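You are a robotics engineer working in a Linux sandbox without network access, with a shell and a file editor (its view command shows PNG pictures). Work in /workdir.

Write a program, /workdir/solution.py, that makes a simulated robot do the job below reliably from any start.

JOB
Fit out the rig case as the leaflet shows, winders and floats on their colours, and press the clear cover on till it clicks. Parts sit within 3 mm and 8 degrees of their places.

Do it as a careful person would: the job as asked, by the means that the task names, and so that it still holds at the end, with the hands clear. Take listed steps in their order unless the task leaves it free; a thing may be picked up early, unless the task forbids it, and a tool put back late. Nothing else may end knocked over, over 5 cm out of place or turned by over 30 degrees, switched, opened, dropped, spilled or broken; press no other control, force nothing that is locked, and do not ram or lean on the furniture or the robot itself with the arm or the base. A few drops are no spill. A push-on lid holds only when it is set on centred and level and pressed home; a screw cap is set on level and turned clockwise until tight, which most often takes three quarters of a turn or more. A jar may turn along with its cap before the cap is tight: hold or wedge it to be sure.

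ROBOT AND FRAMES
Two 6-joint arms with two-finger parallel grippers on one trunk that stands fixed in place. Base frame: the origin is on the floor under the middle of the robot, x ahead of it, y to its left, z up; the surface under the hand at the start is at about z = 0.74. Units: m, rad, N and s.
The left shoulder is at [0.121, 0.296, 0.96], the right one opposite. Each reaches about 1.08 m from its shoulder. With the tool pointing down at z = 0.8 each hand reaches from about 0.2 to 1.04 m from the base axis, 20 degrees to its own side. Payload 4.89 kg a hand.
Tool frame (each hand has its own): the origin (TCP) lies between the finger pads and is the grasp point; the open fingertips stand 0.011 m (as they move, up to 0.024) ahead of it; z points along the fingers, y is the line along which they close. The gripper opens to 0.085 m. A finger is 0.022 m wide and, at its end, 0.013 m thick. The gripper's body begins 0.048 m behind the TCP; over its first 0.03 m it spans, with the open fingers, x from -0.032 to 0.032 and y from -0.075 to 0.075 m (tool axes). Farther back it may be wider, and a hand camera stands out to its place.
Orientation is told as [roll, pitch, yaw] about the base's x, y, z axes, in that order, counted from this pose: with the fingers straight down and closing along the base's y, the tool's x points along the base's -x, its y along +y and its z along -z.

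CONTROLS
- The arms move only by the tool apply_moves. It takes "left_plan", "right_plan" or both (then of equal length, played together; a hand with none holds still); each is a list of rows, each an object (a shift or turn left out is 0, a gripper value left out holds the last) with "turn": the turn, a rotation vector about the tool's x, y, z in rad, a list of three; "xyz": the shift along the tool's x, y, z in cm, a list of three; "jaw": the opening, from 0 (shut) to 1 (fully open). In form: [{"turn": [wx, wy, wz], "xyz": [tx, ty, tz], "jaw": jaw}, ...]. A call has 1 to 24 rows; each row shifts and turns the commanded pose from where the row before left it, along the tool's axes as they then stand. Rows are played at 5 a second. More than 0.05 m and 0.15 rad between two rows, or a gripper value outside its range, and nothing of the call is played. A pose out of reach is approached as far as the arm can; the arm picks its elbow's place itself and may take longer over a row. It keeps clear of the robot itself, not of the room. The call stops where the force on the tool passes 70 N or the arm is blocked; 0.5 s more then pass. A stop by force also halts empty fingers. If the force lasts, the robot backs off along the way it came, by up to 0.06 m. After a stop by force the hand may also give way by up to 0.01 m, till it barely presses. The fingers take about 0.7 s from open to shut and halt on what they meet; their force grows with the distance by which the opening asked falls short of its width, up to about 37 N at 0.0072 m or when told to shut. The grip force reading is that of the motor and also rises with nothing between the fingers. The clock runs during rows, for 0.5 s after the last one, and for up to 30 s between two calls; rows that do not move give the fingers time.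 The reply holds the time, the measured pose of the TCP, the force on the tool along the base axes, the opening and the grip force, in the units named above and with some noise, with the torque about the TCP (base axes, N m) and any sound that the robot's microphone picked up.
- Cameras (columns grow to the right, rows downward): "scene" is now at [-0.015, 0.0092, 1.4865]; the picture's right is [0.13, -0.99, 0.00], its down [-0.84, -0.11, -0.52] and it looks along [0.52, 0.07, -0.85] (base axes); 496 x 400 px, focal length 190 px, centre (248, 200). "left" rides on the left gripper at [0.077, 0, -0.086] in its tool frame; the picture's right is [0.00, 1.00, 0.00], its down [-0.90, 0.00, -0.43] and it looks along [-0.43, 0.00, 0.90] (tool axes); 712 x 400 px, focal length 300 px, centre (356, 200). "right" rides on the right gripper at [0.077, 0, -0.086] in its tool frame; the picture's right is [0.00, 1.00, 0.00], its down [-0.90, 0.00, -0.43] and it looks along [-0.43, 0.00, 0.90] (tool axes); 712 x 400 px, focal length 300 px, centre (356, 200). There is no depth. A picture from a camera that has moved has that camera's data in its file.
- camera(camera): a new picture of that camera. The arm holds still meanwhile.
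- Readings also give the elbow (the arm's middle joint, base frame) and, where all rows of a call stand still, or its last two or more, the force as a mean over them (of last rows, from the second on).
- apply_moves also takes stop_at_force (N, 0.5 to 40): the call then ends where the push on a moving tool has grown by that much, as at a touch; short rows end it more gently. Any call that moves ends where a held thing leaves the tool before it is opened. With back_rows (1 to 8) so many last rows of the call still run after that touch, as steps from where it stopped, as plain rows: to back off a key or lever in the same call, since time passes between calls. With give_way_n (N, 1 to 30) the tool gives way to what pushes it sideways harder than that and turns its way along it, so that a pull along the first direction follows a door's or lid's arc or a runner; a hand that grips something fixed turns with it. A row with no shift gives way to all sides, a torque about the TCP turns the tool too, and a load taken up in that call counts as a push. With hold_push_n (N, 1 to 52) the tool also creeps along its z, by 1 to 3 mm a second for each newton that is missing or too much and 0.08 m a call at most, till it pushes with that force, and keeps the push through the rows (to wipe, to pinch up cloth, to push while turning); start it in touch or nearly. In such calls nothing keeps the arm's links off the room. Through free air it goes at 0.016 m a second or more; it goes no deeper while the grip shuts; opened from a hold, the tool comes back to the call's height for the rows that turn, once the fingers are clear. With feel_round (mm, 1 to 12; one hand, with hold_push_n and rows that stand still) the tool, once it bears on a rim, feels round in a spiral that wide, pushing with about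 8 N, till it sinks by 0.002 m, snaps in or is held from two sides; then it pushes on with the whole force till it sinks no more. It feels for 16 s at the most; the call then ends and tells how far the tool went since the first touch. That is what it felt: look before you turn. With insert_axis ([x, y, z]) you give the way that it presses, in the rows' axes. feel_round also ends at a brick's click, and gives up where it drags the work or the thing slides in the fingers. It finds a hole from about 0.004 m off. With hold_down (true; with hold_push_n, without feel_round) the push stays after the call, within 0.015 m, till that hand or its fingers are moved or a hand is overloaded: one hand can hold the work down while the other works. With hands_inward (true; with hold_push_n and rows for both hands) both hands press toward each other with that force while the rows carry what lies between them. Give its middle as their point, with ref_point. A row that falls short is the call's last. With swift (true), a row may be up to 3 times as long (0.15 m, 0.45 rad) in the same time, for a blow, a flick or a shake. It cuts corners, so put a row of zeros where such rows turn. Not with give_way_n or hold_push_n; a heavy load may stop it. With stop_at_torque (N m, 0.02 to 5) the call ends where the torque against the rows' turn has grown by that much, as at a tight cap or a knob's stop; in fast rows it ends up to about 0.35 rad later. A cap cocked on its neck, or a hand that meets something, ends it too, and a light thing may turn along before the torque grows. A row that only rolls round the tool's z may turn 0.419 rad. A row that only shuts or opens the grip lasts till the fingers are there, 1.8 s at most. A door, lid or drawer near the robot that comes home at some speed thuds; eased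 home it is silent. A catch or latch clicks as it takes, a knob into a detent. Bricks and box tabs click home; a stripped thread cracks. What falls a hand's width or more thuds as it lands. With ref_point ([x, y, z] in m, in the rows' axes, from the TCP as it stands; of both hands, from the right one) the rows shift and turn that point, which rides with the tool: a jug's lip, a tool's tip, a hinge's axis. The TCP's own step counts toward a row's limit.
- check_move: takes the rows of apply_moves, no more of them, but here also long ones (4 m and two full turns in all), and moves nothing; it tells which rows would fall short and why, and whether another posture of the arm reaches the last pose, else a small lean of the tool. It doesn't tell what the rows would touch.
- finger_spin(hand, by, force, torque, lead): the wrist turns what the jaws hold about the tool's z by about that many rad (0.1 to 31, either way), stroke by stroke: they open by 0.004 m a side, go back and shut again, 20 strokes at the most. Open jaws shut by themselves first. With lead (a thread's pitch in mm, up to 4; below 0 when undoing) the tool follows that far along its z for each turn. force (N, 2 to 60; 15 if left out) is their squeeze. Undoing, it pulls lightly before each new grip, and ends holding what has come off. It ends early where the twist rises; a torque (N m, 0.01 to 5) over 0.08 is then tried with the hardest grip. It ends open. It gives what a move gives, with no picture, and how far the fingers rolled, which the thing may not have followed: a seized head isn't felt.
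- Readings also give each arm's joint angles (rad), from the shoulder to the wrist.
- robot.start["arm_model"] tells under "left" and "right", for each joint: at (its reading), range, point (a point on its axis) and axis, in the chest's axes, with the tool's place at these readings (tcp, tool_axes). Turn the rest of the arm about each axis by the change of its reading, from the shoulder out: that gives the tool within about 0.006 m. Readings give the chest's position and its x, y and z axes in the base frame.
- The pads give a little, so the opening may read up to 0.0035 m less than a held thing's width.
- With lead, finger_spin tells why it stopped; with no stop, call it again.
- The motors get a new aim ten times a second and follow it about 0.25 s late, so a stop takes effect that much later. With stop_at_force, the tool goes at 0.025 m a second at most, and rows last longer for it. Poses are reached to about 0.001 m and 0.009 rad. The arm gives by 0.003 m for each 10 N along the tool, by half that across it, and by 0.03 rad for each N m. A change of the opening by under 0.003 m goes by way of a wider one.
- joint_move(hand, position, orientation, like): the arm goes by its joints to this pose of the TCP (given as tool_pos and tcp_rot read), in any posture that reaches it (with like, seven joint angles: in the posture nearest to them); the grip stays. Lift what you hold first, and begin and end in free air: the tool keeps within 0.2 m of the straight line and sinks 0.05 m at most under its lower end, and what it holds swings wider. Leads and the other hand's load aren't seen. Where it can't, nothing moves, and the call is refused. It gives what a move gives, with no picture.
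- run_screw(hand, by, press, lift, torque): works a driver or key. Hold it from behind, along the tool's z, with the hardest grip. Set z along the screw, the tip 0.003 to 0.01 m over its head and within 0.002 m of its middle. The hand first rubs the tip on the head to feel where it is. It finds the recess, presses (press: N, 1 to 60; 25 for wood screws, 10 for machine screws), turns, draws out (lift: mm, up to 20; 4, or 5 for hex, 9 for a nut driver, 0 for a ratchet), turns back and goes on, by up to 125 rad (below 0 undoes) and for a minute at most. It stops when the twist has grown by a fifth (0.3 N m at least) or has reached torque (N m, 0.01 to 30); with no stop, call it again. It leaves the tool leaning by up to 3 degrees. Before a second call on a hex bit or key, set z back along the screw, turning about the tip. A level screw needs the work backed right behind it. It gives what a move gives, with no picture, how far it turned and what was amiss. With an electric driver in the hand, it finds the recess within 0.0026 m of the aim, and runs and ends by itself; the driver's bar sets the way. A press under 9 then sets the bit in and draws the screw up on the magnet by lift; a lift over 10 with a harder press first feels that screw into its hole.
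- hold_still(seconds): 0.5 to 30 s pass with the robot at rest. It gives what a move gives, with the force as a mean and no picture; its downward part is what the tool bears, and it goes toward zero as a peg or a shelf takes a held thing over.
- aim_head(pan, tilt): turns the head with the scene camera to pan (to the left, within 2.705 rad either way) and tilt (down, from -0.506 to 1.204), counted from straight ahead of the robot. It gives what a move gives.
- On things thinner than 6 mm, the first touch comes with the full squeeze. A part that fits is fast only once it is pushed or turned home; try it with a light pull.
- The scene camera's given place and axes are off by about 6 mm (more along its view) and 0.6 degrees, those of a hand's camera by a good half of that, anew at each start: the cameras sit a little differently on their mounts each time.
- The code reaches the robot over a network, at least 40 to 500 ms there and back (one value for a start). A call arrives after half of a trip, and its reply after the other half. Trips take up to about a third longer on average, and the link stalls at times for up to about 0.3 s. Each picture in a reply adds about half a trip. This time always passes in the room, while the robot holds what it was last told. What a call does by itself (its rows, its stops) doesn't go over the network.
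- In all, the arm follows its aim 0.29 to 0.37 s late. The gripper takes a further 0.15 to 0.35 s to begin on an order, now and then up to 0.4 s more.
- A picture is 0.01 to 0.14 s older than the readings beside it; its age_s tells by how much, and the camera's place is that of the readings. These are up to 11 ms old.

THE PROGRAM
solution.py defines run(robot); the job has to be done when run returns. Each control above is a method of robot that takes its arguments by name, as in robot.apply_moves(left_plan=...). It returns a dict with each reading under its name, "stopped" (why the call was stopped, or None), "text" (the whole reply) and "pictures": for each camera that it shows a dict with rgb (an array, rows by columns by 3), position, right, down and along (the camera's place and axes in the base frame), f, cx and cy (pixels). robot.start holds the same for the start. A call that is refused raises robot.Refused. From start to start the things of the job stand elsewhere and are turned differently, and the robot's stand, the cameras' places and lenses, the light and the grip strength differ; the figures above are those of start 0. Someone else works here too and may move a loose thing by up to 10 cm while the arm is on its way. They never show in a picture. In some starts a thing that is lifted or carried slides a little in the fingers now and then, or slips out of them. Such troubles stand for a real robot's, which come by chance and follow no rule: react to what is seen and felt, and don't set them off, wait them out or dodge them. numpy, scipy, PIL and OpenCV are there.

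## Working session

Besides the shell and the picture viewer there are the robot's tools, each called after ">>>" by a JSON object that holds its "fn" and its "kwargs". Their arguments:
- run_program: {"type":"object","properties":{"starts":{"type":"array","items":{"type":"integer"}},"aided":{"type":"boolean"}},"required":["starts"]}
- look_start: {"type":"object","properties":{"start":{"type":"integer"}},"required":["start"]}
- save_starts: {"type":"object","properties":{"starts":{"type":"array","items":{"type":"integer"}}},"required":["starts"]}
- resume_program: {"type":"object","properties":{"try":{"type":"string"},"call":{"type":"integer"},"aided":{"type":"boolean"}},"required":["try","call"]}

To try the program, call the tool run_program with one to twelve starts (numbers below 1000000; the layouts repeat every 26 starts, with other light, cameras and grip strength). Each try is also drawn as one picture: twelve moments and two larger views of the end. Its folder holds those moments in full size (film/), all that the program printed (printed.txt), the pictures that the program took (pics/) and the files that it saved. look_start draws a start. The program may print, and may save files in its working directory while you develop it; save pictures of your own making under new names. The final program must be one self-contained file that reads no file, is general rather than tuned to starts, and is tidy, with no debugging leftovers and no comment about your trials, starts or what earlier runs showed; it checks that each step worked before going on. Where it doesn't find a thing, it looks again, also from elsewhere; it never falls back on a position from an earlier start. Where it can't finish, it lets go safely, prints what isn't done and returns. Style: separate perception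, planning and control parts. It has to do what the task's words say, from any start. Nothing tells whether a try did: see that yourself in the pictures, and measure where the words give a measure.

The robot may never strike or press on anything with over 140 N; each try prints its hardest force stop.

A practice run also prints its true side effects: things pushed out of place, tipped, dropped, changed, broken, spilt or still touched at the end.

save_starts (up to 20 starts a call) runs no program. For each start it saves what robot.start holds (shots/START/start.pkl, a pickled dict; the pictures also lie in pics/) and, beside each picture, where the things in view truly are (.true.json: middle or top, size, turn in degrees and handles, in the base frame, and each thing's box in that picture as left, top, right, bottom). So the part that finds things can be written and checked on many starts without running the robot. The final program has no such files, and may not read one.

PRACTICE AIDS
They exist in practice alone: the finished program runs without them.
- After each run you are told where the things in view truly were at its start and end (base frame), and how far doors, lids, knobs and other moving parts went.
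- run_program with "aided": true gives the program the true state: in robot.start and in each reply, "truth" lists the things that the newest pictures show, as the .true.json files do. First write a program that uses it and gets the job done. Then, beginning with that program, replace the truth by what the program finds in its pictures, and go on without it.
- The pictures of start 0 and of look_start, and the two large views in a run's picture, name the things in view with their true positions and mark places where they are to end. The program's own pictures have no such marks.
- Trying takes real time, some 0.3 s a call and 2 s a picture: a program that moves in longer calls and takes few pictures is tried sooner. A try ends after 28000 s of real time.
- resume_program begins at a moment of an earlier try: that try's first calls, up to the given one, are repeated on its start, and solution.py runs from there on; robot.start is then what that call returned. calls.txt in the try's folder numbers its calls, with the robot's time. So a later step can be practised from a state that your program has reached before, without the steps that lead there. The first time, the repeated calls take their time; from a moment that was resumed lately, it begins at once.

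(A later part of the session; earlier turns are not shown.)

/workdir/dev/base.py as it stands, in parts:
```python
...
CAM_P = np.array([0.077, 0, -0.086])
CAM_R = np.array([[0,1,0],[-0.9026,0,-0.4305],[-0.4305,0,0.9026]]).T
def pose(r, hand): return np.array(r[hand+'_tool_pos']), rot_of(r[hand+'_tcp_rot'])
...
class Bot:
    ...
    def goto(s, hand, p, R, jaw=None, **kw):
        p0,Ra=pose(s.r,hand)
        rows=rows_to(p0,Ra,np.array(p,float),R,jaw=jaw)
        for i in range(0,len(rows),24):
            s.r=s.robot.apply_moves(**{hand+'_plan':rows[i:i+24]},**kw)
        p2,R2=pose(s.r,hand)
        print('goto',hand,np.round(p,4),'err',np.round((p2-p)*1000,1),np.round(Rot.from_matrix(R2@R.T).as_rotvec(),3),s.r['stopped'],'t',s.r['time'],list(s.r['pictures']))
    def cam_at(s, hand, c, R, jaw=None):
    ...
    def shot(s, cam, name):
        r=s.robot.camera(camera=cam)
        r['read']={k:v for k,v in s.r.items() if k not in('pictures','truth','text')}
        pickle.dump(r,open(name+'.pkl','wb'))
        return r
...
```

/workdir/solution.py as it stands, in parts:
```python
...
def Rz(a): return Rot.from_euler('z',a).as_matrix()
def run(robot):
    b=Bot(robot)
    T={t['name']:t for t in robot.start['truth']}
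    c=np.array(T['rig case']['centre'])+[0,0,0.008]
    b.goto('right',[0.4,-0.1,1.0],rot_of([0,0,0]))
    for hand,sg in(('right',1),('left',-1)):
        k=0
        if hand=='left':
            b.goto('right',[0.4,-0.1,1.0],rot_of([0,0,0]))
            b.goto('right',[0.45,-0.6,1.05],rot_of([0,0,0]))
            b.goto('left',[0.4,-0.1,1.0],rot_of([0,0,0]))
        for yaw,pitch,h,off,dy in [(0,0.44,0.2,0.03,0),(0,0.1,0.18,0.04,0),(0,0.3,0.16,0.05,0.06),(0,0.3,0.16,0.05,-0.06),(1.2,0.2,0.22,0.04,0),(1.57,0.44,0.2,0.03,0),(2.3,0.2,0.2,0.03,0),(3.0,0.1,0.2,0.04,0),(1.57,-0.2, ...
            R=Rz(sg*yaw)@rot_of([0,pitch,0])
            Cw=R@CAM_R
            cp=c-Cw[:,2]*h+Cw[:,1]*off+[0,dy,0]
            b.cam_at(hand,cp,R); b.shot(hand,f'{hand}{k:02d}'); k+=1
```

>>> {"fn": "run_program", "kwargs": {"starts": [0,5,24], "aided": true}}

```text
start 0: the program ran to its end; ended at 84 s after 60 calls; force stops 0; side effects: none; picture: runs/006_start0/film.png
truly, at the start (base frame, m): rig case middle [0.328, -0.082, 0.752], turned -92.0 degrees; long divider middle [0.44, 0.245, 0.77], turned -90.0 degrees; short divider middle [0.315, 0.315, 0.77], turned -90.0 degrees; red rig winder middle [0.474, 0.18, 0.775], turned -166.0 degrees; orange rig winder middle [0.318, 0.199, 0.775], turned -172.0 degrees; yellow rig winder middle [0.624, 0.138, 0.766], turned 136.0 degrees; green rig winder middle [0.253, 0.295, 0.766], turned -179.0 degrees; blue rig winder middle [0.527, 0.404, 0.775], turned 24.0 degrees; spare hook tub middle [0.504, 0.077, 0.766], turned 20.0 degrees; large sinker middle [0.377, 0.344, 0.771], turned 43.0 degrees; orange float middle [0.376, 0.231, 0.776], turned 179.0 degrees; white float middle [0.465, 0.44, 0.767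], turned 144.0 degrees; clear cover middle [0.52, -0.098, 0.782], turned -97.0 degrees; case leaflet middle [0.778, 0.092, 0.873], turned -93.0 degrees; case parts board middle [0.42, 0.245, 0.753], turned -90.0 degrees
truly, at the end (base frame, m): rig case middle [0.328, -0.082, 0.752], turned -92.0 degrees; long divider middle [0.44, 0.245, 0.77], turned -90.0 degrees; short divider middle [0.315, 0.315, 0.77], turned -90.0 degrees; red rig winder middle [0.474, 0.18, 0.775], turned -166.0 degrees; orange rig winder middle [0.318, 0.199, 0.775], turned -172.0 degrees; yellow rig winder middle [0.624, 0.138, 0.766], turned 136.0 degrees; green rig winder middle [0.253, 0.295, 0.766], turned -179.0 degrees; blue rig winder middle [0.527, 0.404, 0.775], turned 24.0 degrees; spare hook tub middle [0.504, 0.077, 0.766], turned 20.0 degrees; small sinker middle [0.262, 0.078, 0.758], turned -156.0 degrees; medium sinker middle [0.248, 0.216, 0.76], turned 73.0 degrees; large sinker middle [0.377, 0.344, 0.771], turned 43.0 degrees; orange float middle [0.376, 0.231, 0.776], turned 179.0 degrees; white float middle [0.465, 0.44, 0.767], turned 144.0 degrees; clear cover middle [0.52, -0.098, 0.782], turned -97.0 degrees; blue lead weight middle [0.42, -0.622, 0.757], turned -80.0 degrees
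-0.0412  0.8836] err [ 1.7  0.6 -1. ] [-0.005 -0.003 -0.002] None t 12.4 []
goto right [ 0.328  -0.02    0.8495] err [-1.2 -0.7  0.4] [-0.002  0.003 -0.004] None t 14.5 []
goto right [ 0.302  -0.0529  0.8617] err [ 1.  -0.2 -0.6] [ 0.007 -0.003  0.005] None t 17.1 []
goto right [ 0.2904 -0.0766  0.8685] err [-0.8  0.  -0.3] [-0.003  0.    -0.   ] None t 19.6 []
goto right [ 0.328  -0.1078  0.9148] err [0.8 0.6 0.5] [0.003 0.002 0.001] None t 23.1 []
goto right [ 0.3598 -0.082   0.8994] err [-0.4 -1.  -1.2] [-0.006 -0.004 -0.004] None t 26.9 []
goto right [ 0.359  -0.082   1.0494] err [0.6 0.5 1.1] [ 0.005  0.    -0.   ] None t 29.0 []
goto right [ 0.328  -0.144   0.8495] err [-0.5 -1.2  0.3] [-0.004  0.005 -0.003] None t 33.0 []
goto right [ 0.328  -0.109   0.8717] err [-0.9  0.2  0.1] [ 0.004 -0.003  0.003] None t 35.1 []
goto right [ 0.3128 -0.0583  0.8827] err [ 0.2  0.3 -0.4] [-0.002  0.002  0.001] None t 37.6 []
goto right [ 0.4 -0.1  1. ] err [ 0.5 -1.2 -0.6] [-0.     0.002  0.001] None t 40.5 []
goto right [ 0.45 -0.6   1.05] err [-1.1  0.9 -0.1] [ 0.003  0.002 -0.   ] None t 43.8 []
goto left [ 0.4 -0.1  1. ] err [ 0.5  0.7 -1.3] [0.002 0.    0.   ] None t 47.7 []
goto left [ 0.39   -0.082   0.8495] err [0.5 0.6 0.6] [-0.003 -0.004 -0.003] None t 49.5 []
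goto left [ 0.3728 -0.082   0.8497] err [-0.1 -0.9  0.5] [-0.     0.007  0.004] None t 51.5 []
goto left [ 0.4025 -0.022   0.8206] err [-0.4  0.1 -0.5] [-0.002 -0.003  0.002] None t 53.2 []
goto left [ 0.4025 -0.142   0.8206] err [-0.2  0.2  0.5] [ 0.004 -0.003  0.001] None t 55.1 []
goto left [ 0.3439 -0.1228  0.8836] err [ 0.7 -0.2 -0.3] [-0.003  0.004 -0.003] None t 58.3 []
goto left [ 0.328  -0.144   0.8495] err [-0.7  0.  -0.1] [-0.002 -0.002  0.   ] None t 60.5 []
goto left [ 0.302  -0.1111  0.8617] err [0.3 0.7 0.5] [ 0.002 -0.004 -0.   ] None t 63.1 []
goto left [ 0.2904 -0.0874  0.8685] err [ 0.5 -0.3 -0.5] [0.001 0.006 0.   ] None t 65.7 []
goto left [ 0.328  -0.0562  0.9148] err [0.2 0.  0.8] [-0.002  0.    -0.002] None t 69.2 []
goto left [ 0.3598 -0.082   0.8994] err [0.  0.2 0. ] [ 0.008 -0.004  0.001] None t 72.9 []
goto left [ 0.359  -0.082   1.0494] err [-0.1  0.3  0.2] [-0.003 -0.     0.003] None t 75.0 []
goto left [ 0.328  -0.02    0.8495] err [0.5 0.1 0.1] [-0.004  0.002 -0.004] None t 78.7 []
goto left [ 0.328  -0.055   0.8717] err [ 0.1  0.1 -1.1] [ 0.002  0.002 -0.001] None t 80.9 []
goto left [ 0.3128 -0.1057  0.8827] err [-0.4 -0.4  0.6] [0.001 0.002 0.001] None t 83.3 []

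start 5: the program ran to its end; ended at 92 s after 60 calls; force stops 0; side effects: none; picture: runs/006_start5/film.png
truly, at the start (base frame, m): rig case middle [0.293, -0.236, 0.752], turned -87.0 degrees; long divider middle [0.39, 0.145, 0.77], turned -90.0 degrees; short divider middle [0.265, 0.215, 0.77], turned -90.0 degrees; red rig winder middle [0.279, 0.274, 0.775], turned -102.0 degrees; orange rig winder middle [0.434, 0.217, 0.775], turned 107.0 degrees; yellow rig winder middle [0.36, 0.337, 0.766], turned -76.0 degrees; green rig winder middle [0.463, -0.012, 0.775], turned 122.0 degrees; blue rig winder middle [0.204, 0.288, 0.766], turned 28.0 degrees; spare hook tub middle [0.22, 0.169, 0.763], turned 93.0 degrees; medium sinker middle [0.268, -0.014, 0.769], turned -61.0 degrees; large sinker middle [0.473, 0.12, 0.771], turned 64.0 degrees; orange float middle [0.544, -0.028, 0.767], turned 133.0 degrees; white float middle [0.335, 0.129, 0.776], turned -109.0 degrees; clear cover middle [0.489, -0.222, 0.782], turned -87.0 degrees; case leaflet middle [0.719, 0.025, 0.873], turned -92.0 degrees; red beaded hook middle [0.459, -0.512, 0.756], turned -76.0 degrees
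truly, at the end (base frame, m): rig case middle [0.293, -0.236, 0.752], turned -87.0 degrees; long divider middle [0.39, 0.145, 0.77], turned -90.0 degrees; short divider middle [0.265, 0.215, 0.77], turned -90.0 degrees; orange rig winder middle [0.434, 0.217, 0.775], turned 107.0 degrees; green rig winder middle [0.463, -0.012, 0.775], turned 122.0 degrees; spare hook tub middle [0.22, 0.169, 0.763], turned 93.0 degrees; medium sinker middle [0.268, -0.014, 0.769], turned -61.0 degrees; large sinker middle [0.473, 0.12, 0.771], turned 64.0 degrees; orange float middle [0.544, -0.028, 0.767], turned 133.0 degrees; white float middle [0.335, 0.129, 0.776], turned -109.0 degrees; clear cover middle [0.489, -0.222, 0.782], turned -87.0 degrees; red rig braid middle [0.458, -0.619, 0.75]; red beaded hook middle [0.459, -0.512, 0.756], turned -76.0 degrees; blue rig braid middle [0.37, -0.628, 0.75]; red lead weight middle [0.46, -0.707, 0.757], turned -95.0 degrees; blue beaded hook middle [0.362, -0.526, 0.756], turned -96.0 degrees
7 -0.1] [-0.012 -0.008  0.006] None t 14.5 []
goto right [ 0.293  -0.174   0.8495] err [-1.   0.7 -1.1] [ 0.004  0.008 -0.001] None t 17.2 []
goto right [ 0.267  -0.2069  0.8617] err [ 0.4 -0.1  0.9] [-0.002 -0.004  0.   ] None t 20.2 []
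goto right [ 0.2554 -0.2306  0.8685] err [-0.2  0.1 -0.2] [-0.002  0.002 -0.001] None t 23.2 []
goto right [ 0.293  -0.2618  0.9148] err [ 0.9 -0.3  0.2] [ 0.001  0.002 -0.005] None t 27.1 []
goto right [ 0.3248 -0.236   0.8994] err [-0.4 -0.2  0.4] [-0.004 -0.004  0.004] None t 31.3 []
goto right [ 0.324  -0.236   1.0494] err [-0.2 -1.2 -0.7] [ 0.008 -0.002 -0.004] None t 33.9 []
goto right [ 0.293  -0.298   0.8495] err [-1.4 -0.6  1. ] [-0.     0.005  0.001] None t 38.2 []
goto right [ 0.293  -0.263   0.8717] err [ 0.7  0.4 -0.5] [-0.007 -0.004 -0.003] None t 40.8 []
goto right [ 0.2778 -0.2123  0.8827] err [-0.4 -0.5  0.5] [0.003 0.002 0.004] None t 43.6 []
goto right [ 0.4 -0.1  1. ] err [ 0.7 -0.6 -0.3] [0.002 0.001 0.002] None t 47.1 []
goto right [ 0.45 -0.6   1.05] err [ 0.5  0.1 -0.2] [ 0.007  0.002 -0.   ] None t 50.6 []
goto left [ 0.4 -0.1  1. ] err [-0.8 -0.8  0.5] [ 0.003 -0.002  0.   ] None t 53.9 []
goto left [ 0.355  -0.236   0.8495] err [-0.6  0.4 -1. ] [-0.002 -0.002 -0.   ] None t 56.0 []
goto left [ 0.3378 -0.236   0.8497] err [0.4 0.1 0.9] [-0.     0.006  0.003] None t 58.4 []
goto left [ 0.3675 -0.176   0.8206] err [ 0.4  0.7 -0.3] [-0.007 -0.002 -0.007] None t 60.5 []
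goto left [ 0.3675 -0.296   0.8206] err [ 0.2 -0.6 -0.4] [ 0.009 -0.002  0.   ] None t 62.9 []
goto left [ 0.3089 -0.2768  0.8836] err [ 0.8 -0.5  0.2] [-0.002  0.001  0.003] None t 66.5 []
goto left [ 0.293  -0.298   0.8495] err [-0.2  0.7  0.1] [-0.002 -0.002  0.   ] None t 69.2 []
goto left [ 0.267  -0.2651  0.8617] err [ 24.5 -30.3 -12.1] [ 0.22  -0.082  0.683] None t 71.2 []
goto left [ 0.2554 -0.2414  0.8685] err [ 36.1 -54.  -18.9] [ 0.27  -0.235  1.372] None t 73.2 []
goto left [ 0.293  -0.2102  0.9148] err [ -1.4 -84.  -64. ] [ 0.621 -0.007 -0.044] None t 75.2 []
goto left [ 0.3248 -0.236   0.8994] err [ 0.   1.  -0.1] [-0.002  0.    -0.002] None t 79.5 []
goto left [ 0.324  -0.236   1.0494] err [-0.2 -0.1 -0.3] [-0.003 -0.002 -0.004] None t 82.2 []
goto left [ 0.293  -0.174   0.8495] err [-0.1 -0.6  0.9] [0.004 0.003 0.003] None t 86.3 []
goto left [ 0.293  -0.209   0.8717] err [-0.   0.1 -0.3] [ 0.002 -0.002  0.001] None t 89.0 []
goto left [ 0.2778 -0.2597  0.8827] err [ 7.9 27.5 -6. ] [-0.161  0.048  0.309] None t 91.4 []

start 24: the program ran to its end; ended at 74 s after 60 calls; force stops 0; side effects: none; picture: runs/006_start24/film.png
truly, at the start (base frame, m): rig case middle [0.345, -0.297, 0.752], turned 80.0 degrees; long divider middle [0.44, 0.095, 0.77], turned -90.0 degrees; short divider middle [0.315, 0.165, 0.77], turned -90.0 degrees; red rig winder middle [0.394, 0.207, 0.775], turned 116.0 degrees; orange rig winder middle [0.496, -0.12, 0.748], turned 32.0 degrees; yellow rig winder middle [0.496, 0.258, 0.775], turned -35.0 degrees; green rig winder middle [0.302, 0.243, 0.775], turned -166.0 degrees; blue rig winder middle [0.47, 0.148, 0.775], turned -3.0 degrees; spare hook tub middle [0.282, -0.033, 0.766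], turned 30.0 degrees; small sinker middle [0.637, 0.162, 0.758], turned 13.0 degrees; medium sinker middle [0.381, 0.072, 0.769], turned 102.0 degrees; large sinker middle [0.59, 0.135, 0.751], turned 91.0 degrees; orange float middle [0.621, -0.021, 0.767], turned 144.0 degrees; white float middle [0.248, 0.082, 0.767], turned -151.0 degrees; clear cover middle [0.547, -0.285, 0.782], turned -97.0 degrees; case parts board middle [0.42, 0.095, 0.753], turned -90.0 degrees
truly, at the end (base frame, m): rig case middle [0.345, -0.225, 0.752], turned 79.0 degrees; long divider middle [0.44, 0.095, 0.77], turned -90.0 degrees; red rig winder middle [0.394, 0.207, 0.775], turned 116.0 degrees; orange rig winder middle [0.496, -0.12, 0.748], turned 32.0 degrees; yellow rig winder middle [0.496, 0.258, 0.775], turned -35.0 degrees; blue rig winder middle [0.47, 0.148, 0.775], turned -3.0 degrees; spare hook tub middle [0.282, -0.033, 0.766], turned 30.0 degrees; small sinker middle [0.637, 0.162, 0.758], turned 13.0 degrees; medium sinker middle [0.381, 0.072, 0.769], turned 102.0 degrees; large sinker middle [0.59, 0.135, 0.751], turned 91.0 degrees; orange float middle [0.621, -0.021, 0.767], turned 144.0 degrees; white float middle [0.248, 0.082, 0.767], turned -151.0 degrees; clear cover middle [0.547, -0.285, 0.782], turned -97.0 degrees; yellow beaded hook middle [0.327, -0.558, 0.756], turned -82.0 degrees; blue beaded hook middle [0.412, -0.576, 0.756], turned -96.0 degrees; red beaded hook middle [0.509, -0.562, 0.756], turned -76.0 degrees
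0.8836] err [-0.8  1.  -0.2] [0.002 0.001 0.003] None t 11.2 []
goto right [ 0.345  -0.235   0.8495] err [-0.7  0.9 -0.2] [-0.003  0.    -0.004] None t 13.1 []
goto right [ 0.319  -0.2679  0.8617] err [-0.6 -0.4 -0.4] [ 0.003 -0.002 -0.   ] None t 15.3 []
goto right [ 0.3074 -0.2916  0.8685] err [1.1 0.  1.4] [0.002 0.002 0.   ] None t 17.6 []
goto right [ 0.345  -0.3228  0.9148] err [ 0.2  0.1 -0.3] [-0.006 -0.002  0.001] None t 20.8 []
goto right [ 0.3768 -0.297   0.8994] err [ 0.   0.6 -0.7] [-0.002  0.007  0.001] None t 24.3 []
goto right [ 0.376  -0.297   1.0494] err [ 1.2 -1.2  1.3] [ 0.    -0.007  0.002] None t 26.1 []
goto right [ 0.345  -0.359   0.8495] err [-2.1  1.3 -1.3] [ 0.005  0.002 -0.005] None t 29.6 []
goto right [ 0.345  -0.324   0.8717] err [-1.6  0.5  0.1] [-0.004  0.002 -0.001] None t 31.4 []
goto right [ 0.3298 -0.2733  0.8827] err [ 2.  -1.5 -0.3] [ 0.004 -0.003  0.001] None t 33.5 []
goto right [ 0.4 -0.1  1. ] err [-0.3  1.5  1.3] [-0.005  0.003  0.004] None t 36.1 []
goto right [ 0.45 -0.6   1.05] err [-2.8  0.8 -4.9] [0.    0.003 0.   ] None t 39.3 []
goto left [ 0.4 -0.1  1. ] err [-0.1 -0.6 -1.7] [0.004 0.    0.   ] None t 41.7 []
goto left [ 0.407  -0.297   0.8495] err [-0.4  0.5  4.7] [-0.002 -0.     0.003] None t 43.9 []
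goto left [ 0.3898 -0.297   0.8497] err [ 0.2 -0.4 -0.9] [-0.002 -0.002 -0.007] None t 45.5 []
goto left [ 0.4195 -0.237   0.8206] err [-1.2 -1.3 -1.6] [-0.005 -0.     0.003] None t 47.0 []
goto left [ 0.4195 -0.357   0.8206] err [ 1.9  0.  -0. ] [ 0.005 -0.002  0.003] None t 48.7 []
goto left [ 0.3609 -0.3378  0.8836] err [-0.5  1.5  0.6] [-0.003  0.004 -0.003] None t 51.5 []
goto left [ 0.345  -0.359   0.8495] err [ 5.1  8.  11. ] [-0.083 -0.014  0.123] None t 53.3 []
goto left [ 0.319  -0.3261  0.8617] err [ 0.1  1.  -0.8] [ 0.006 -0.002 -0.008] None t 55.7 []
goto left [ 0.3074 -0.3024  0.8685] err [-0.5 -0.1 -0.3] [-0.     0.002  0.004] None t 57.8 []
goto left [ 0.345  -0.2712  0.9148] err [0.2 1.2 0.2] [-0.004  0.004  0.002] None t 61.0 []
goto left [ 0.3768 -0.297   0.8994] err [-0.5 -0.9  0.9] [ 0.005 -0.005 -0.   ] None t 64.5 []
goto left [ 0.376  -0.297   1.0494] err [0.6 2.3 0.3] [ 0.    -0.002  0.   ] None t 66.3 []
goto left [ 0.345  -0.235   0.8495] err [-0.7 -1.1  0.1] [-0.002  0.005  0.001] None t 69.8 []
goto left [ 0.345  -0.27    0.8717] err [-0.8 -0.5 -1.1] [-0.003  0.    -0.003] None t 71.6 []
goto left [ 0.3298 -0.3207  0.8827] err [0.8 0.1 0.5] [-0.003 -0.001  0.004] None t 73.7 []
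```

```bash
cd /workdir; cat > dev/t2.py <<'E'
import sys,glob; sys.path.insert(0,'dev')
from base import *
np.set_printoptions(precision=2,suppress=True)
for s in (0,5):
  for h in('right','left'):
    for f in sorted(glob.glob(f'runs/006_start{s}/{h}*.pkl'))[::2]:
        r=pickle.load(open(f,'rb')); pic=r['pictures'][h]
        p,R=pose(r['read'],h)
        C=np.c_[pic['right'],pic['down'],pic['along']]
        e=(R.T@(pic['position']-p)-CAM_P)*1000; w=Rot.from_matrix(CAM_R.T@R.T@C).as_rotvec()*1000
        print(s,f[-11:-4],'tool',e,CAM_R@w,'base',R@e,C@w)
E
python3 dev/t2.py
```

```text
0 right00 tool [ 0.74 -0.76  0.47] [-1.55 -1.06  0.15] base [-0.87 -0.77 -0.11] [ 1.34 -1.05 -0.8 ]
0 right02 tool [ 0.84 -0.8   0.49] [-2.77  1.52 -0.24] base [-0.94 -0.81 -0.22] [ 2.71  1.53 -0.58]
0 right04 tool [0.47 0.73 0.66] [ 0.04  1.84 -2.55] base [-0.89 -0.29 -0.56] [-1.55  1.12  2.5 ]
0 right06 tool [-0.36  0.95  0.13] [-0.47  0.72 -0.73] base [-0.92 -0.4  -0.21] [-0.94 -0.04  0.62]
0 right08 tool [ 0.24  0.49 -0.04] [-0.17  1.26 -1.28] base [-0.49 -0.24 -0.01] [-1.26 -0.09  1.29]
0 right10 tool [ 0.33 -0.1   0.38] [ 1.22  3.04 -1.12] base [-0.47 -0.1  -0.21] [-0.63  3.03  1.55]
0 right12 tool [-0.25 -0.85  0.3 ] [-1.27 -2.58 -0.59] base [-0.85 -0.25 -0.31] [-2.57 -1.28  0.58]
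0 /left00 tool [-0.25 -0.69 -0.59] [ 1.13  0.53 -0.6 ] base [ 0.48 -0.69  0.43] [-0.77  0.54  1.02]
0 /left02 tool [-0.31 -0.83 -0.55] [-1.18  0.11 -1.62] base [ 0.46 -0.82  0.43] [1.61 0.11 1.21]
0 /left04 tool [-0.9   0.36 -0.26] [-0.17 -0.34  1.73] base [ 0.67 -0.74  0.08] [-0.39  0.04 -1.73]
0 /left06 tool [-0.37  0.51 -0.26] [-0.92 -0.62 -0.62] base [ 0.1  -0.65  0.18] [-1.15 -0.35  0.42]
0 /left08 tool [-0.75  0.29  0.26] [-0.04 -0.68 -0.2 ] base [ 0.29 -0.79 -0.1 ] [-0.68 -0.    0.2 ]
0 /left10 tool [-0.26 -0.69 -0.23] [-1.26  1.44 -0.17] base [ 0.34 -0.69  0.09] [ 1.2   1.45 -0.38]
0 /left12 tool [ 0.53 -0.27 -0.26] [-0.18 -0.01 -0.02] base [ 0.27 -0.53  0.25] [0.01 0.18 0.02]
5 right00 tool [-0.54 -0.08 -0.58] [2.41 8.04 0.37] base [ 0.74 -0.08  0.3 ] [-2.31  8.04  0.74]
5 right02 tool [ 0.5  -0.92  0.37] [-4.21 -0.31  1.17] base [-0.58 -0.92 -0.2 ] [ 3.67 -0.29 -2.38]
5 right04 tool [0.83 0.07 0.42] [-3.35 -0.08  3.27] base [-0.39 -0.82 -0.24] [ 1.05  2.38 -3.89]
5 right06 tool [0.03 0.46 0.12] [-1.81 -0.06  3.46] base [-0.3  -0.35 -0.12] [-0.67  0.84 -3.76]
5 right08 tool [ 0.18  0.43 -0.04] [-1.5   1.05  0.36] base [-0.44 -0.18  0.  ] [-1.04  1.55 -0.05]
5 right10 tool [ 0.07 -0.43 -0.04] [-0.1   4.44  1.25] base [-0.04 -0.43  0.06] [-0.42  4.45 -1.14]
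5 right12 tool [-1.   -0.72 -0.24] [1.8  3.16 0.47] base [-0.73 -1.    0.24] [ 3.16  1.79 -0.47]
5 /left00 tool [-0.52 -0.31 -0.2 ] [ 1.81  3.74 -1.52] base [ 0.56 -0.31 -0.04] [-1.    3.74  2.14]
5 /left02 tool [-0.53 -0.63 -0.14] [-2.75  1.61  0.14] base [ 0.55 -0.64 -0.02] [ 2.6   1.59 -0.95]
5 /left04 tool [-0.59  0.18 -0.2 ] [-0.2   1.54  0.52] base [ 0.39 -0.5   0.08] [ 1.47  0.47 -0.55]
5 /left06 tool [-0.13  0.56 -0.1 ] [ 0.54 -0.08  1.72] base [ 0.56 -0.18  0.03] [-0.04  1.21 -1.34]
5 /left08 tool [-0.22  0.22 -0.15] [0.2  0.17 1.26] base [ 0.21 -0.27  0.04] [ 0.2   0.69 -1.06]
5 /left10 tool [-0.71 -0.12 -0.73] [-1.64  3.14  1.08] base [ 0.95 -0.12  0.36] [ 1.04  3.13 -1.68]
5 /left12 tool [-0.47 -0.26 -0.35] [-0.55  0.93  1.2 ] base [0.26 0.47 0.35] [-0.93  0.55 -1.2 ]
```

```bash
cd /workdir; cat > dev/vis0.py <<'E'
import numpy as np, cv2, pickle, glob
from scipy.spatial.transform import Rotation as Rot
class View:
    def __init__(s,pic,hand,cal=None):
        s.rgb=pic['rgb']; s.hand=hand; s.f=pic['f']; s.cx=pic['cx']; s.cy=pic['cy']
        C=np.c_[pic['right'],pic['down'],pic['along']]
        u,_,vt=np.linalg.svd(C); s.C0=u@vt; s.c0=np.array(pic['position'],float)
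        s.set(np.zeros(9) if cal is None else cal)
        s.gray=s.rgb.max(2).astype(np.float32)
    def set(s,cal):
        s.C=s.C0@Rot.from_rotvec(cal[3:6]).as_matrix(); s.c=s.c0+s.C0@cal[:3]; s.ff=s.f*(1+cal[6]); s.k=cal[7]
    def project(s,P):
        Q=(P-s.c)@s.C; xy=Q[...,:2]/Q[...,2:]
        xy=xy*(1+s.k*(xy**2).sum(-1,keepdims=True))
        return xy*s.ff+[s.cx-0.5,s.cy-0.5]
def load(f,cal=None):
    r=pickle.load(open(f,'rb')); (h,p),=r['pictures'].items(); v=View(p,h,cal); v.r=r; return v
def remap(img,uv):
    uv=uv.astype(np.float32)
    return cv2.remap(img,uv[...,0],uv[...,1],cv2.INTER_CUBIC,borderMode=cv2.BORDER_REPLICATE)
def frame(x,y,yaw,z=0.74):
    return np.array([x,y,z]),Rot.from_euler('z',yaw).as_matrix()
def ortho(v,fr,z,xr,yr,res):
    X,Y=np.meshgrid(np.arange(xr[0],xr[1],res),np.arange(yr[1],yr[0],-res))
    P=np.stack([X,Y,X*0+z],-1)@fr[1].T+fr[0]
    return remap(v.rgb,v.project(P))
def grid(im,xr,yr,res,step=0.01):
    im=im.copy()
    for x in np.arange(np.ceil(xr[0]/step)*step,xr[1],step):
        u=int(round((x-xr[0])/res)); ov=im.copy(); cv2.line(ov,(u,0),(u,im.shape[0]),(255,255,0),1); im=cv2.addWeighted(ov,0.3,im,0.7,0); cv2.putText(im,f'{x*1000:.0f}',(u+1,12),0,0.4,(255,255,0))
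    for y in np.arange(np.ceil(yr[0]/step)*step,yr[1],step):
        u=int(round((yr[1]-y)/res)); ov=im.copy(); cv2.line(ov,(0,u),(im.shape[1],u),(255,255,0),1); im=cv2.addWeighted(ov,0.3,im,0.7,0); cv2.putText(im,f'{y*1000:.0f}',(1,u-2),0,0.4,(255,255,0))
    return im
def save(f,im): cv2.imwrite(f,im[...,::-1])
E
cat > dev/t3.py <<'E'
import sys; sys.path.insert(0,'dev')
from vis0 import *
v=load('runs/006_start0/right00.pkl')
fr=frame(0.328,-0.082,np.radians(-92))
xr,yr=(-0.135,0.135),(-0.085,0.085)
save('pics/o.png',grid(ortho(v,fr,0.021,xr,yr,0.00016),xr,yr,0.00016))
E
python3 dev/t3.py
```

```text
(no output)
```

View /workdir/pics/o.png

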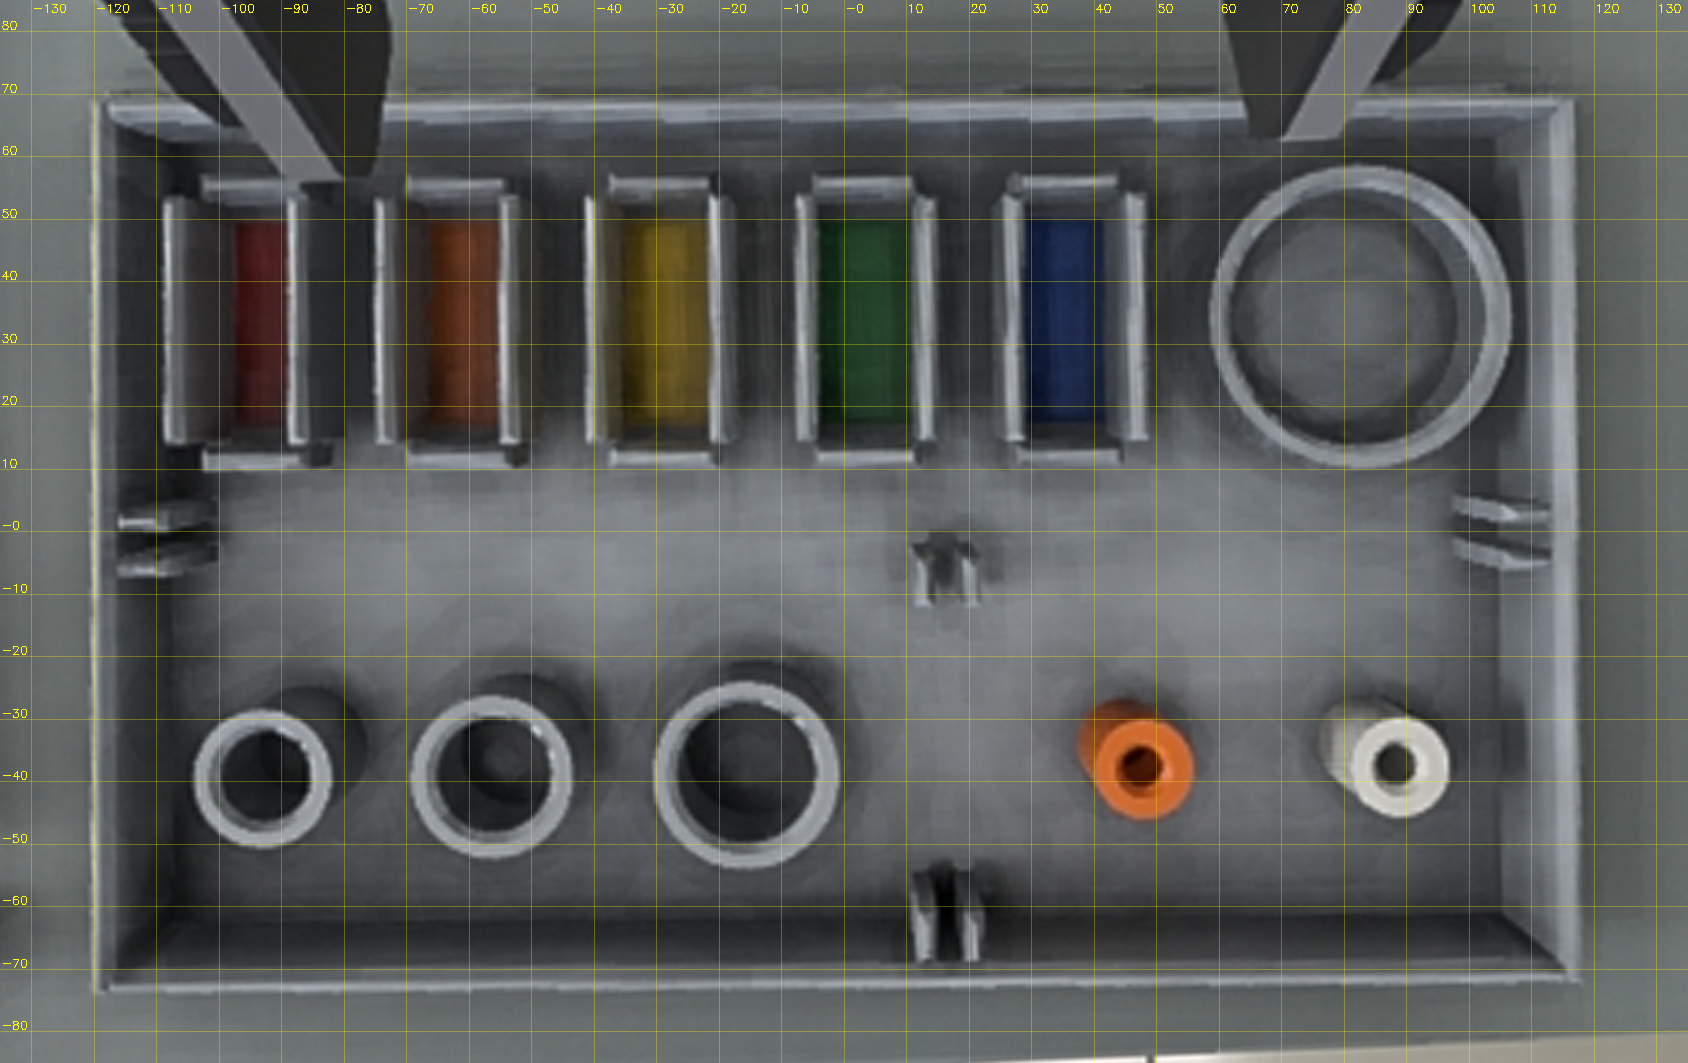

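```bash
cd /workdir; cat > dev/ba.py <<'E'
import sys; sys.path.insert(0,'dev')
from vis0 import *
from scipy.optimize import least_squares
np.set_printoptions(precision=2,suppress=True,linewidth=150)
rings0=np.array([[-92,-38,21,11],[-55,-38,21,13],[-14.5,-38,21,15],[49,-37,21,7.8],[90,-37,21,7.8],[84,35.5,16,24.5]])*1e-3
ang=np.arange(40)/40*2*np.pi
def ringpts(rings,fr,dr=0):
    P=np.stack([rings[:,0:1]+(rings[:,3:4]+dr)*np.cos(ang),rings[:,1:2]+(rings[:,3:4]+dr)*np.sin(ang),rings[:,2:3]+0*ang],-1)
    return P@fr[1].T+fr[0]
def fingermask(vs):
    m=np.median([v.gray for v in vs],0); sd=np.max([v.gray for v in vs],0)
    M=np.zeros((400,712),np.uint8)
    cv2.fillPoly(M,[np.array([[0,400],[0,330],[150,300],[200,238],[260,238],[268,290],[225,400]]),np.array([[712,400],[712,330],[562,300],[512,238],[452,238],[444,290],[487,400]])],1)
    return M
def edges(v,uv,n,reach,M):
    t=np.arange(-reach,reach+0.01,0.25)
    pr=remap(v.gray,uv[:,None]+t[None,:,None]*n[:,None])
    g=-(pr[:,4:]-pr[:,:-4]); tt=t[2:-2]
    w=g*np.exp(-tt**2/(2*(reach*0.7)**2))
    i=w.argmax(1).clip(1,len(tt)-2); k=np.arange(len(uv))
    a,b,c=g[k,i-1],g[k,i],g[k,i+1]
    d=tt[i]+0.25*np.clip((a-c)/(2*(a-2*b+c)-1e-6),-1,1)
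    ok=(b>8)&(uv[:,0]>3)&(uv[:,0]<709)&(uv[:,1]>3)&(uv[:,1]<397)
    ok&=M[uv[:,1].astype(int).clip(0,399),uv[:,0].astype(int).clip(0,711)]==0
    return uv+d[:,None]*n,ok
def coarse(v,rings,fr,M):
    uv=v.project(ringpts(rings,fr,-0.0012)).reshape(-1,2); uo=v.project(ringpts(rings,fr,0.002)).reshape(-1,2)
    g=cv2.GaussianBlur(v.gray,(0,0),0.8)
    ok=(uv[:,0]>3)&(uv[:,0]<709)&(uv[:,1]>3)&(uv[:,1]<397)&(M[uv[:,1].astype(int).clip(0,399),uv[:,0].astype(int).clip(0,711)]==0)
    D=np.stack(np.meshgrid(np.arange(-14,15),np.arange(-14,15)),-1).reshape(-1,1,2)
    sc=np.clip(remap(g,uv[ok]+D)-remap(g,uo[ok]+D),-30,40).sum(1)
    return D[sc.argmax(),0]
def solve(s,hands,fr,free=(6,7),verbose=True):
    vs=[load(f) for h in hands for f in sorted(glob.glob(f'runs/006_start{s}/{h}*.pkl'))]
    M=fingermask(vs)
    x=np.r_[rings0.ravel(),np.zeros(9*len(hands))]
    def un(x): return x[:24].reshape(6,4),{h:x[24+9*i:33+9*i] for i,h in enumerate(hands)}
    for it in range(5):
        rings,cal=un(x); obs=[]
        for v in vs:
            v.set(cal[v.hand])
            uv=v.project(ringpts(rings,fr)).reshape(-1,2); n=v.project(ringpts(rings,fr,1e-4)).reshape(-1,2)-uv
            tg=np.roll(uv.reshape(6,-1,2),-1,1)-np.roll(uv.reshape(6,-1,2),1,1); tg=tg.reshape(-1,2)
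            nn=np.c_[tg[:,1],-tg[:,0]]; nn*=np.sign((nn*n).sum(1))[:,None]/np.linalg.norm(nn,axis=1)[:,None]
            if it<2: uv=uv+coarse(v,rings,fr,M)
            e,ok=edges(v,uv,nn,3 if it<3 else 2,M); obs.append((e,nn,ok))
        def res(x,split=False):
            rings,cal=un(x); P=ringpts(rings,fr).reshape(-1,3); o=[]
            for v,(e,nn,ok) in zip(vs,obs):
                v.set(cal[v.hand]); o.append(((v.project(P)-e)*nn).sum(1)[ok]+cal[v.hand][8])
            if split: return o
            pri=[c*np.r_[np.ones(6)*1,[1 if 6 in free else 1e4,1 if 7 in free else 1e4],1e-3] for c in cal.values()]
            return np.concatenate(o+pri)
        x=least_squares(res,x,loss='cauchy',f_scale=0.3,x_scale=1e-3).x
    rings,cal=un(x)
    if verbose:
        print(rings*1000); [print(h,c*1000) for h,c in cal.items()]
        print('mad',np.array([np.median(np.abs(o)) if len(o) else 0 for o in res(x,True)]))
    return rings,cal,vs
if __name__=='__main__':
  for s,fr in((0,frame(0.328,-0.082,np.radians(-92))),(5,frame(0.293,-0.236,np.radians(-87)))):
    for hands in(['right'],['left']):
      for free in((),(6,7)):
        print(s,hands,free); solve(s,hands,fr,free)
E
time python3 dev/ba.py
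```

```text
0 ['right'] ()
[[-92.28 -37.8   21.1   11.  ]
 [-55.36 -37.91  21.03  12.97]
 [-14.39 -38.04  20.99  14.96]
 [ 50.54 -38.24  19.02   8.01]
 [ 92.56 -38.34  18.95   8.02]
 [ 87.78  35.62  16.92  25.05]]
right [ -1.06  -0.12  -2.81  -8.4   -6.12   7.93   0.    -0.01 106.95]
mad [0.25 0.18 0.11 0.11 0.17 0.14 0.09 0.14 0.11 0.23 0.11 0.16 0.13 0.18]
0 ['right'] (6, 7)
[[-92.25 -37.78  21.13  11.  ]
 [-55.34 -37.9   21.04  12.98]
 [-14.38 -38.02  20.97  14.96]
 [ 50.53 -38.23  19.     8.01]
 [ 92.53 -38.33  18.98   8.02]
 [ 87.75  35.61  16.94  25.05]]
right [ -1.06  -0.16  -2.67  -8.56  -6.1    7.93  -0.24  -0.79 100.91]
mad [0.25 0.18 0.11 0.1  0.17 0.13 0.09 0.14 0.12 0.23 0.11 0.16 0.13 0.18]
0 ['left'] ()
[[-92.24 -37.17  21.07  11.03]
 [-55.22 -37.15  21.07  12.97]
 [-14.23 -37.13  21.19  14.95]
 [ 50.69 -37.12  19.43   7.99]
 [ 92.65 -37.1   19.56   8.  ]
 [ 87.68  36.81  17.48  25.04]]
left [  0.06   1.15   0.83  -1.    -1.78   1.12  -0.     0.   243.91]
mad [0.09 0.13 0.14 0.14 0.11 0.11 0.09 0.23 0.22 0.12 0.11 0.33 0.1  0.24]
0 ['left'] (6, 7)
[[-92.25 -37.17  21.07  11.02]
 [-55.22 -37.16  21.06  12.97]
 [-14.23 -37.13  21.2   14.94]
 [ 50.7  -37.13  19.43   7.98]
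 [ 92.65 -37.1   19.56   8.  ]
 [ 87.68  36.81  17.48  25.04]]
left [  0.07   1.14   0.82  -1.02  -1.8    1.08  -0.03   0.1  249.29]
mad [0.09 0.13 0.13 0.14 0.11 0.12 0.09 0.22 0.22 0.12 0.11 0.33 0.1  0.24]
5 ['right'] ()
[[-92.07 -38.6   20.9   11.  ]
 [-55.11 -38.59  20.87  12.97]
 [-14.2  -38.58  20.83  14.95]
 [ 50.72 -38.54  18.78   8.02]
 [ 92.69 -38.52  18.7    8.01]
 [ 87.66  35.38  16.6   25.04]]
right [-0.21  0.06 -1.31  1.47 -3.35 -5.88  0.   -0.   52.41]
mad [0.19 0.21 0.11 0.1  0.18 0.1  0.17 0.15 0.12 0.13 0.09 0.1  0.12 0.15]
5 ['right'] (6, 7)
[[-92.07 -38.6   20.89  11.  ]
 [-55.11 -38.59  20.86  12.97]
 [-14.2  -38.57  20.82  14.95]
 [ 50.72 -38.54  18.78   8.02]
 [ 92.68 -38.52  18.7    8.01]
 [ 87.66  35.38  16.6   25.04]]
right [-0.2   0.05 -1.33  1.46 -3.36 -5.88  0.14  0.01 51.23]
mad [0.19 0.21 0.1  0.1  0.18 0.1  0.17 0.15 0.12 0.14 0.09 0.1  0.11 0.15]
5 ['left'] ()
[[-92.56 -38.02  21.06  11.05]
 [-55.5  -37.94  20.99  13.01]
 [-14.48 -37.85  20.91  15.02]
 [ 50.58 -37.64  19.1    8.03]
 [ 92.71 -37.53  19.04   8.07]
 [ 87.44  36.58  16.98  25.13]]
left [  0.93   3.7   -1.56   1.68   0.83  -1.91  -0.     0.   255.68]
mad [0.18 0.14 0.13 0.1  0.22 0.14 0.14 0.18 0.13 0.12 0.17 0.19 0.27 0.26]
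5 ['left'] (6, 7)
[[-92.64 -38.06  21.11  11.04]
 [-55.54 -37.97  21.06  13.  ]
 [-14.5  -37.88  20.95  15.01]
 [ 50.62 -37.66  19.12   8.02]
 [ 92.82 -37.58  19.01   8.06]
 [ 87.53  36.6   17.02  25.13]]
left [  0.89   3.7   -1.09   1.56   0.99  -1.87  -3.57  -0.11 282.62]
mad [0.21 0.13 0.11 0.12 0.21 0.14 0.13 0.16 0.14 0.12 0.17 0.17 0.25 0.27]
real	0m11.212s
user	0m18.471s
sys	0m1.198s
```

```bash
cd /workdir; python3 - <<'E'
s=open('dev/base.py').read()
s=s.replace("""        r=s.robot.camera(camera=cam)
""","""        r0=s.r; s.r=s.robot.hold_still(seconds=0.5)
        r=s.robot.camera(camera=cam)
        r['read0']={k:v for k,v in r0.items() if k not in('pictures','truth','text')}
""").replace("        print('goto'","        if np.linalg.norm(p2-p)>0.01 or s.r['stopped']: print('goto'")
open('dev/base.py','w').write(s)
t=open('solution.py').read()
open('solution.py','w').write(s+t[t.index('def run(robot)'):])
E
```

```text
(no output)
```

>>> {"fn": "run_program", "kwargs": {"starts": [0,3], "aided": true}}

```text
start 0: the program ran to its end; ended at 119 s after 88 calls; force stops 0; side effects: none; picture: runs/007_start0/film.png
truly, at the start (base frame, m): rig case middle [0.328, -0.082, 0.752], turned -92.0 degrees; long divider middle [0.44, 0.245, 0.77], turned -90.0 degrees; short divider middle [0.315, 0.315, 0.77], turned -90.0 degrees; red rig winder middle [0.474, 0.18, 0.775], turned -166.0 degrees; orange rig winder middle [0.318, 0.199, 0.775], turned -172.0 degrees; yellow rig winder middle [0.624, 0.138, 0.766], turned 136.0 degrees; green rig winder middle [0.253, 0.295, 0.766], turned -179.0 degrees; blue rig winder middle [0.527, 0.404, 0.775], turned 24.0 degrees; spare hook tub middle [0.504, 0.077, 0.766], turned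 20.0 degrees; large sinker middle [0.377, 0.344, 0.771], turned 43.0 degrees; orange float middle [0.376, 0.231, 0.776], turned 179.0 degrees; white float middle [0.465, 0.44, 0.767], turned 144.0 degrees; clear cover middle [0.52, -0.098, 0.782], turned -97.0 degrees; case leaflet middle [0.778, 0.092, 0.873], turned -93.0 degrees; case parts board middle [0.42, 0.245, 0.753], turned -90.0 degrees
truly, at the end (base frame, m): rig case middle [0.328, -0.082, 0.752], turned -92.0 degrees; long divider middle [0.44, 0.245, 0.77], turned -90.0 degrees; short divider middle [0.315, 0.315, 0.77], turned -90.0 degrees; red rig winder middle [0.474, 0.18, 0.775], turned -166.0 degrees; orange rig winder middle [0.318, 0.199, 0.775], turned -172.0 degrees; yellow rig winder middle [0.624, 0.138, 0.766], turned 136.0 degrees; green rig winder middle [0.253, 0.295, 0.766], turned -179.0 degrees; blue rig winder middle [0.527, 0.404, 0.775], turned 24.0 degrees; spare hook tub middle [0.504, 0.077, 0.766], turned 20.0 degrees; small sinker middle [0.262, 0.078, 0.758], turned -156.0 degrees; medium sinker middle [0.248, 0.216, 0.76], turned 73.0 degrees; large sinker middle [0.377, 0.344, 0.771], turned 43.0 degrees; orange float middle [0.376, 0.231, 0.776], turned 179.0 degrees; white float middle [0.465, 0.44, 0.767], turned 144.0 degrees; clear cover middle [0.52, -0.098, 0.782], turned -97.0 degrees; blue lead weight middle [0.42, -0.622, 0.757], turned -80.0 degrees

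start 3: the program ran to its end; ended at 100 s after 88 calls; force stops 0; side effects: none; picture: runs/007_start3/film.png
truly, at the start (base frame, m): rig case middle [0.394, -0.155, 0.752], turned -85.0 degrees; long divider middle [0.49, 0.195, 0.77], turned -90.0 degrees; short divider middle [0.365, 0.265, 0.77], turned -90.0 degrees; red rig winder middle [0.649, 0.297, 0.766], turned -7.0 degrees; orange rig winder middle [0.318, 0.23, 0.766], turned 169.0 degrees; yellow rig winder middle [0.681, 0.172, 0.766], turned 68.0 degrees; green rig winder middle [0.696, 0.037, 0.766], turned 99.0 degrees; blue rig winder middle [0.708, 0.299, 0.766], turned 131.0 degrees; spare hook tub middle [0.474, 0.035, 0.766], turned -58.0 degrees; medium sinker middle [0.354, 0.099, 0.769], turned -22.0 degrees; large sinker middle [0.46, 0.177, 0.771], turned -156.0 degrees; orange float middle [0.555, 0.105, 0.776], turned 146.0 degrees; white float middle [0.693, 0.227, 0.767], turned -112.0 degrees; clear cover middle [0.627, -0.133, 0.782], turned -87.0 degrees; case parts board middle [0.47, 0.195, 0.753], turned -90.0 degrees; case leaflet middle [0.848, 0.035, 0.873], turned -88.0 degrees
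truly, at the end (base frame, m): rig case middle [0.394, -0.155, 0.752], turned -85.0 degrees; long divider middle [0.49, 0.195, 0.77], turned -90.0 degrees; red rig winder middle [0.649, 0.297, 0.766], turned -7.0 degrees; orange rig winder middle [0.318, 0.23, 0.766], turned 169.0 degrees; yellow rig winder middle [0.681, 0.172, 0.766], turned 68.0 degrees; green rig winder middle [0.696, 0.037, 0.766], turned 99.0 degrees; blue rig winder middle [0.708, 0.299, 0.766], turned 131.0 degrees; spare hook tub middle [0.474, 0.035, 0.766], turned -58.0 degrees; medium sinker middle [0.354, 0.099, 0.769], turned -22.0 degrees; large sinker middle [0.46, 0.177, 0.771], turned -156.0 degrees; orange float middle [0.555, 0.105, 0.776], turned 146.0 degrees; white float middle [0.693, 0.227, 0.767], turned -112.0 degrees; clear cover middle [0.627, -0.133, 0.782], turned -87.0 degrees; blue rig braid middle [0.47, -0.578, 0.75]; yellow lead weight middle [0.396, -0.647, 0.757], turned -104.0 degrees; blue lead weight middle [0.47, -0.672, 0.757], turned -80.0 degrees
```

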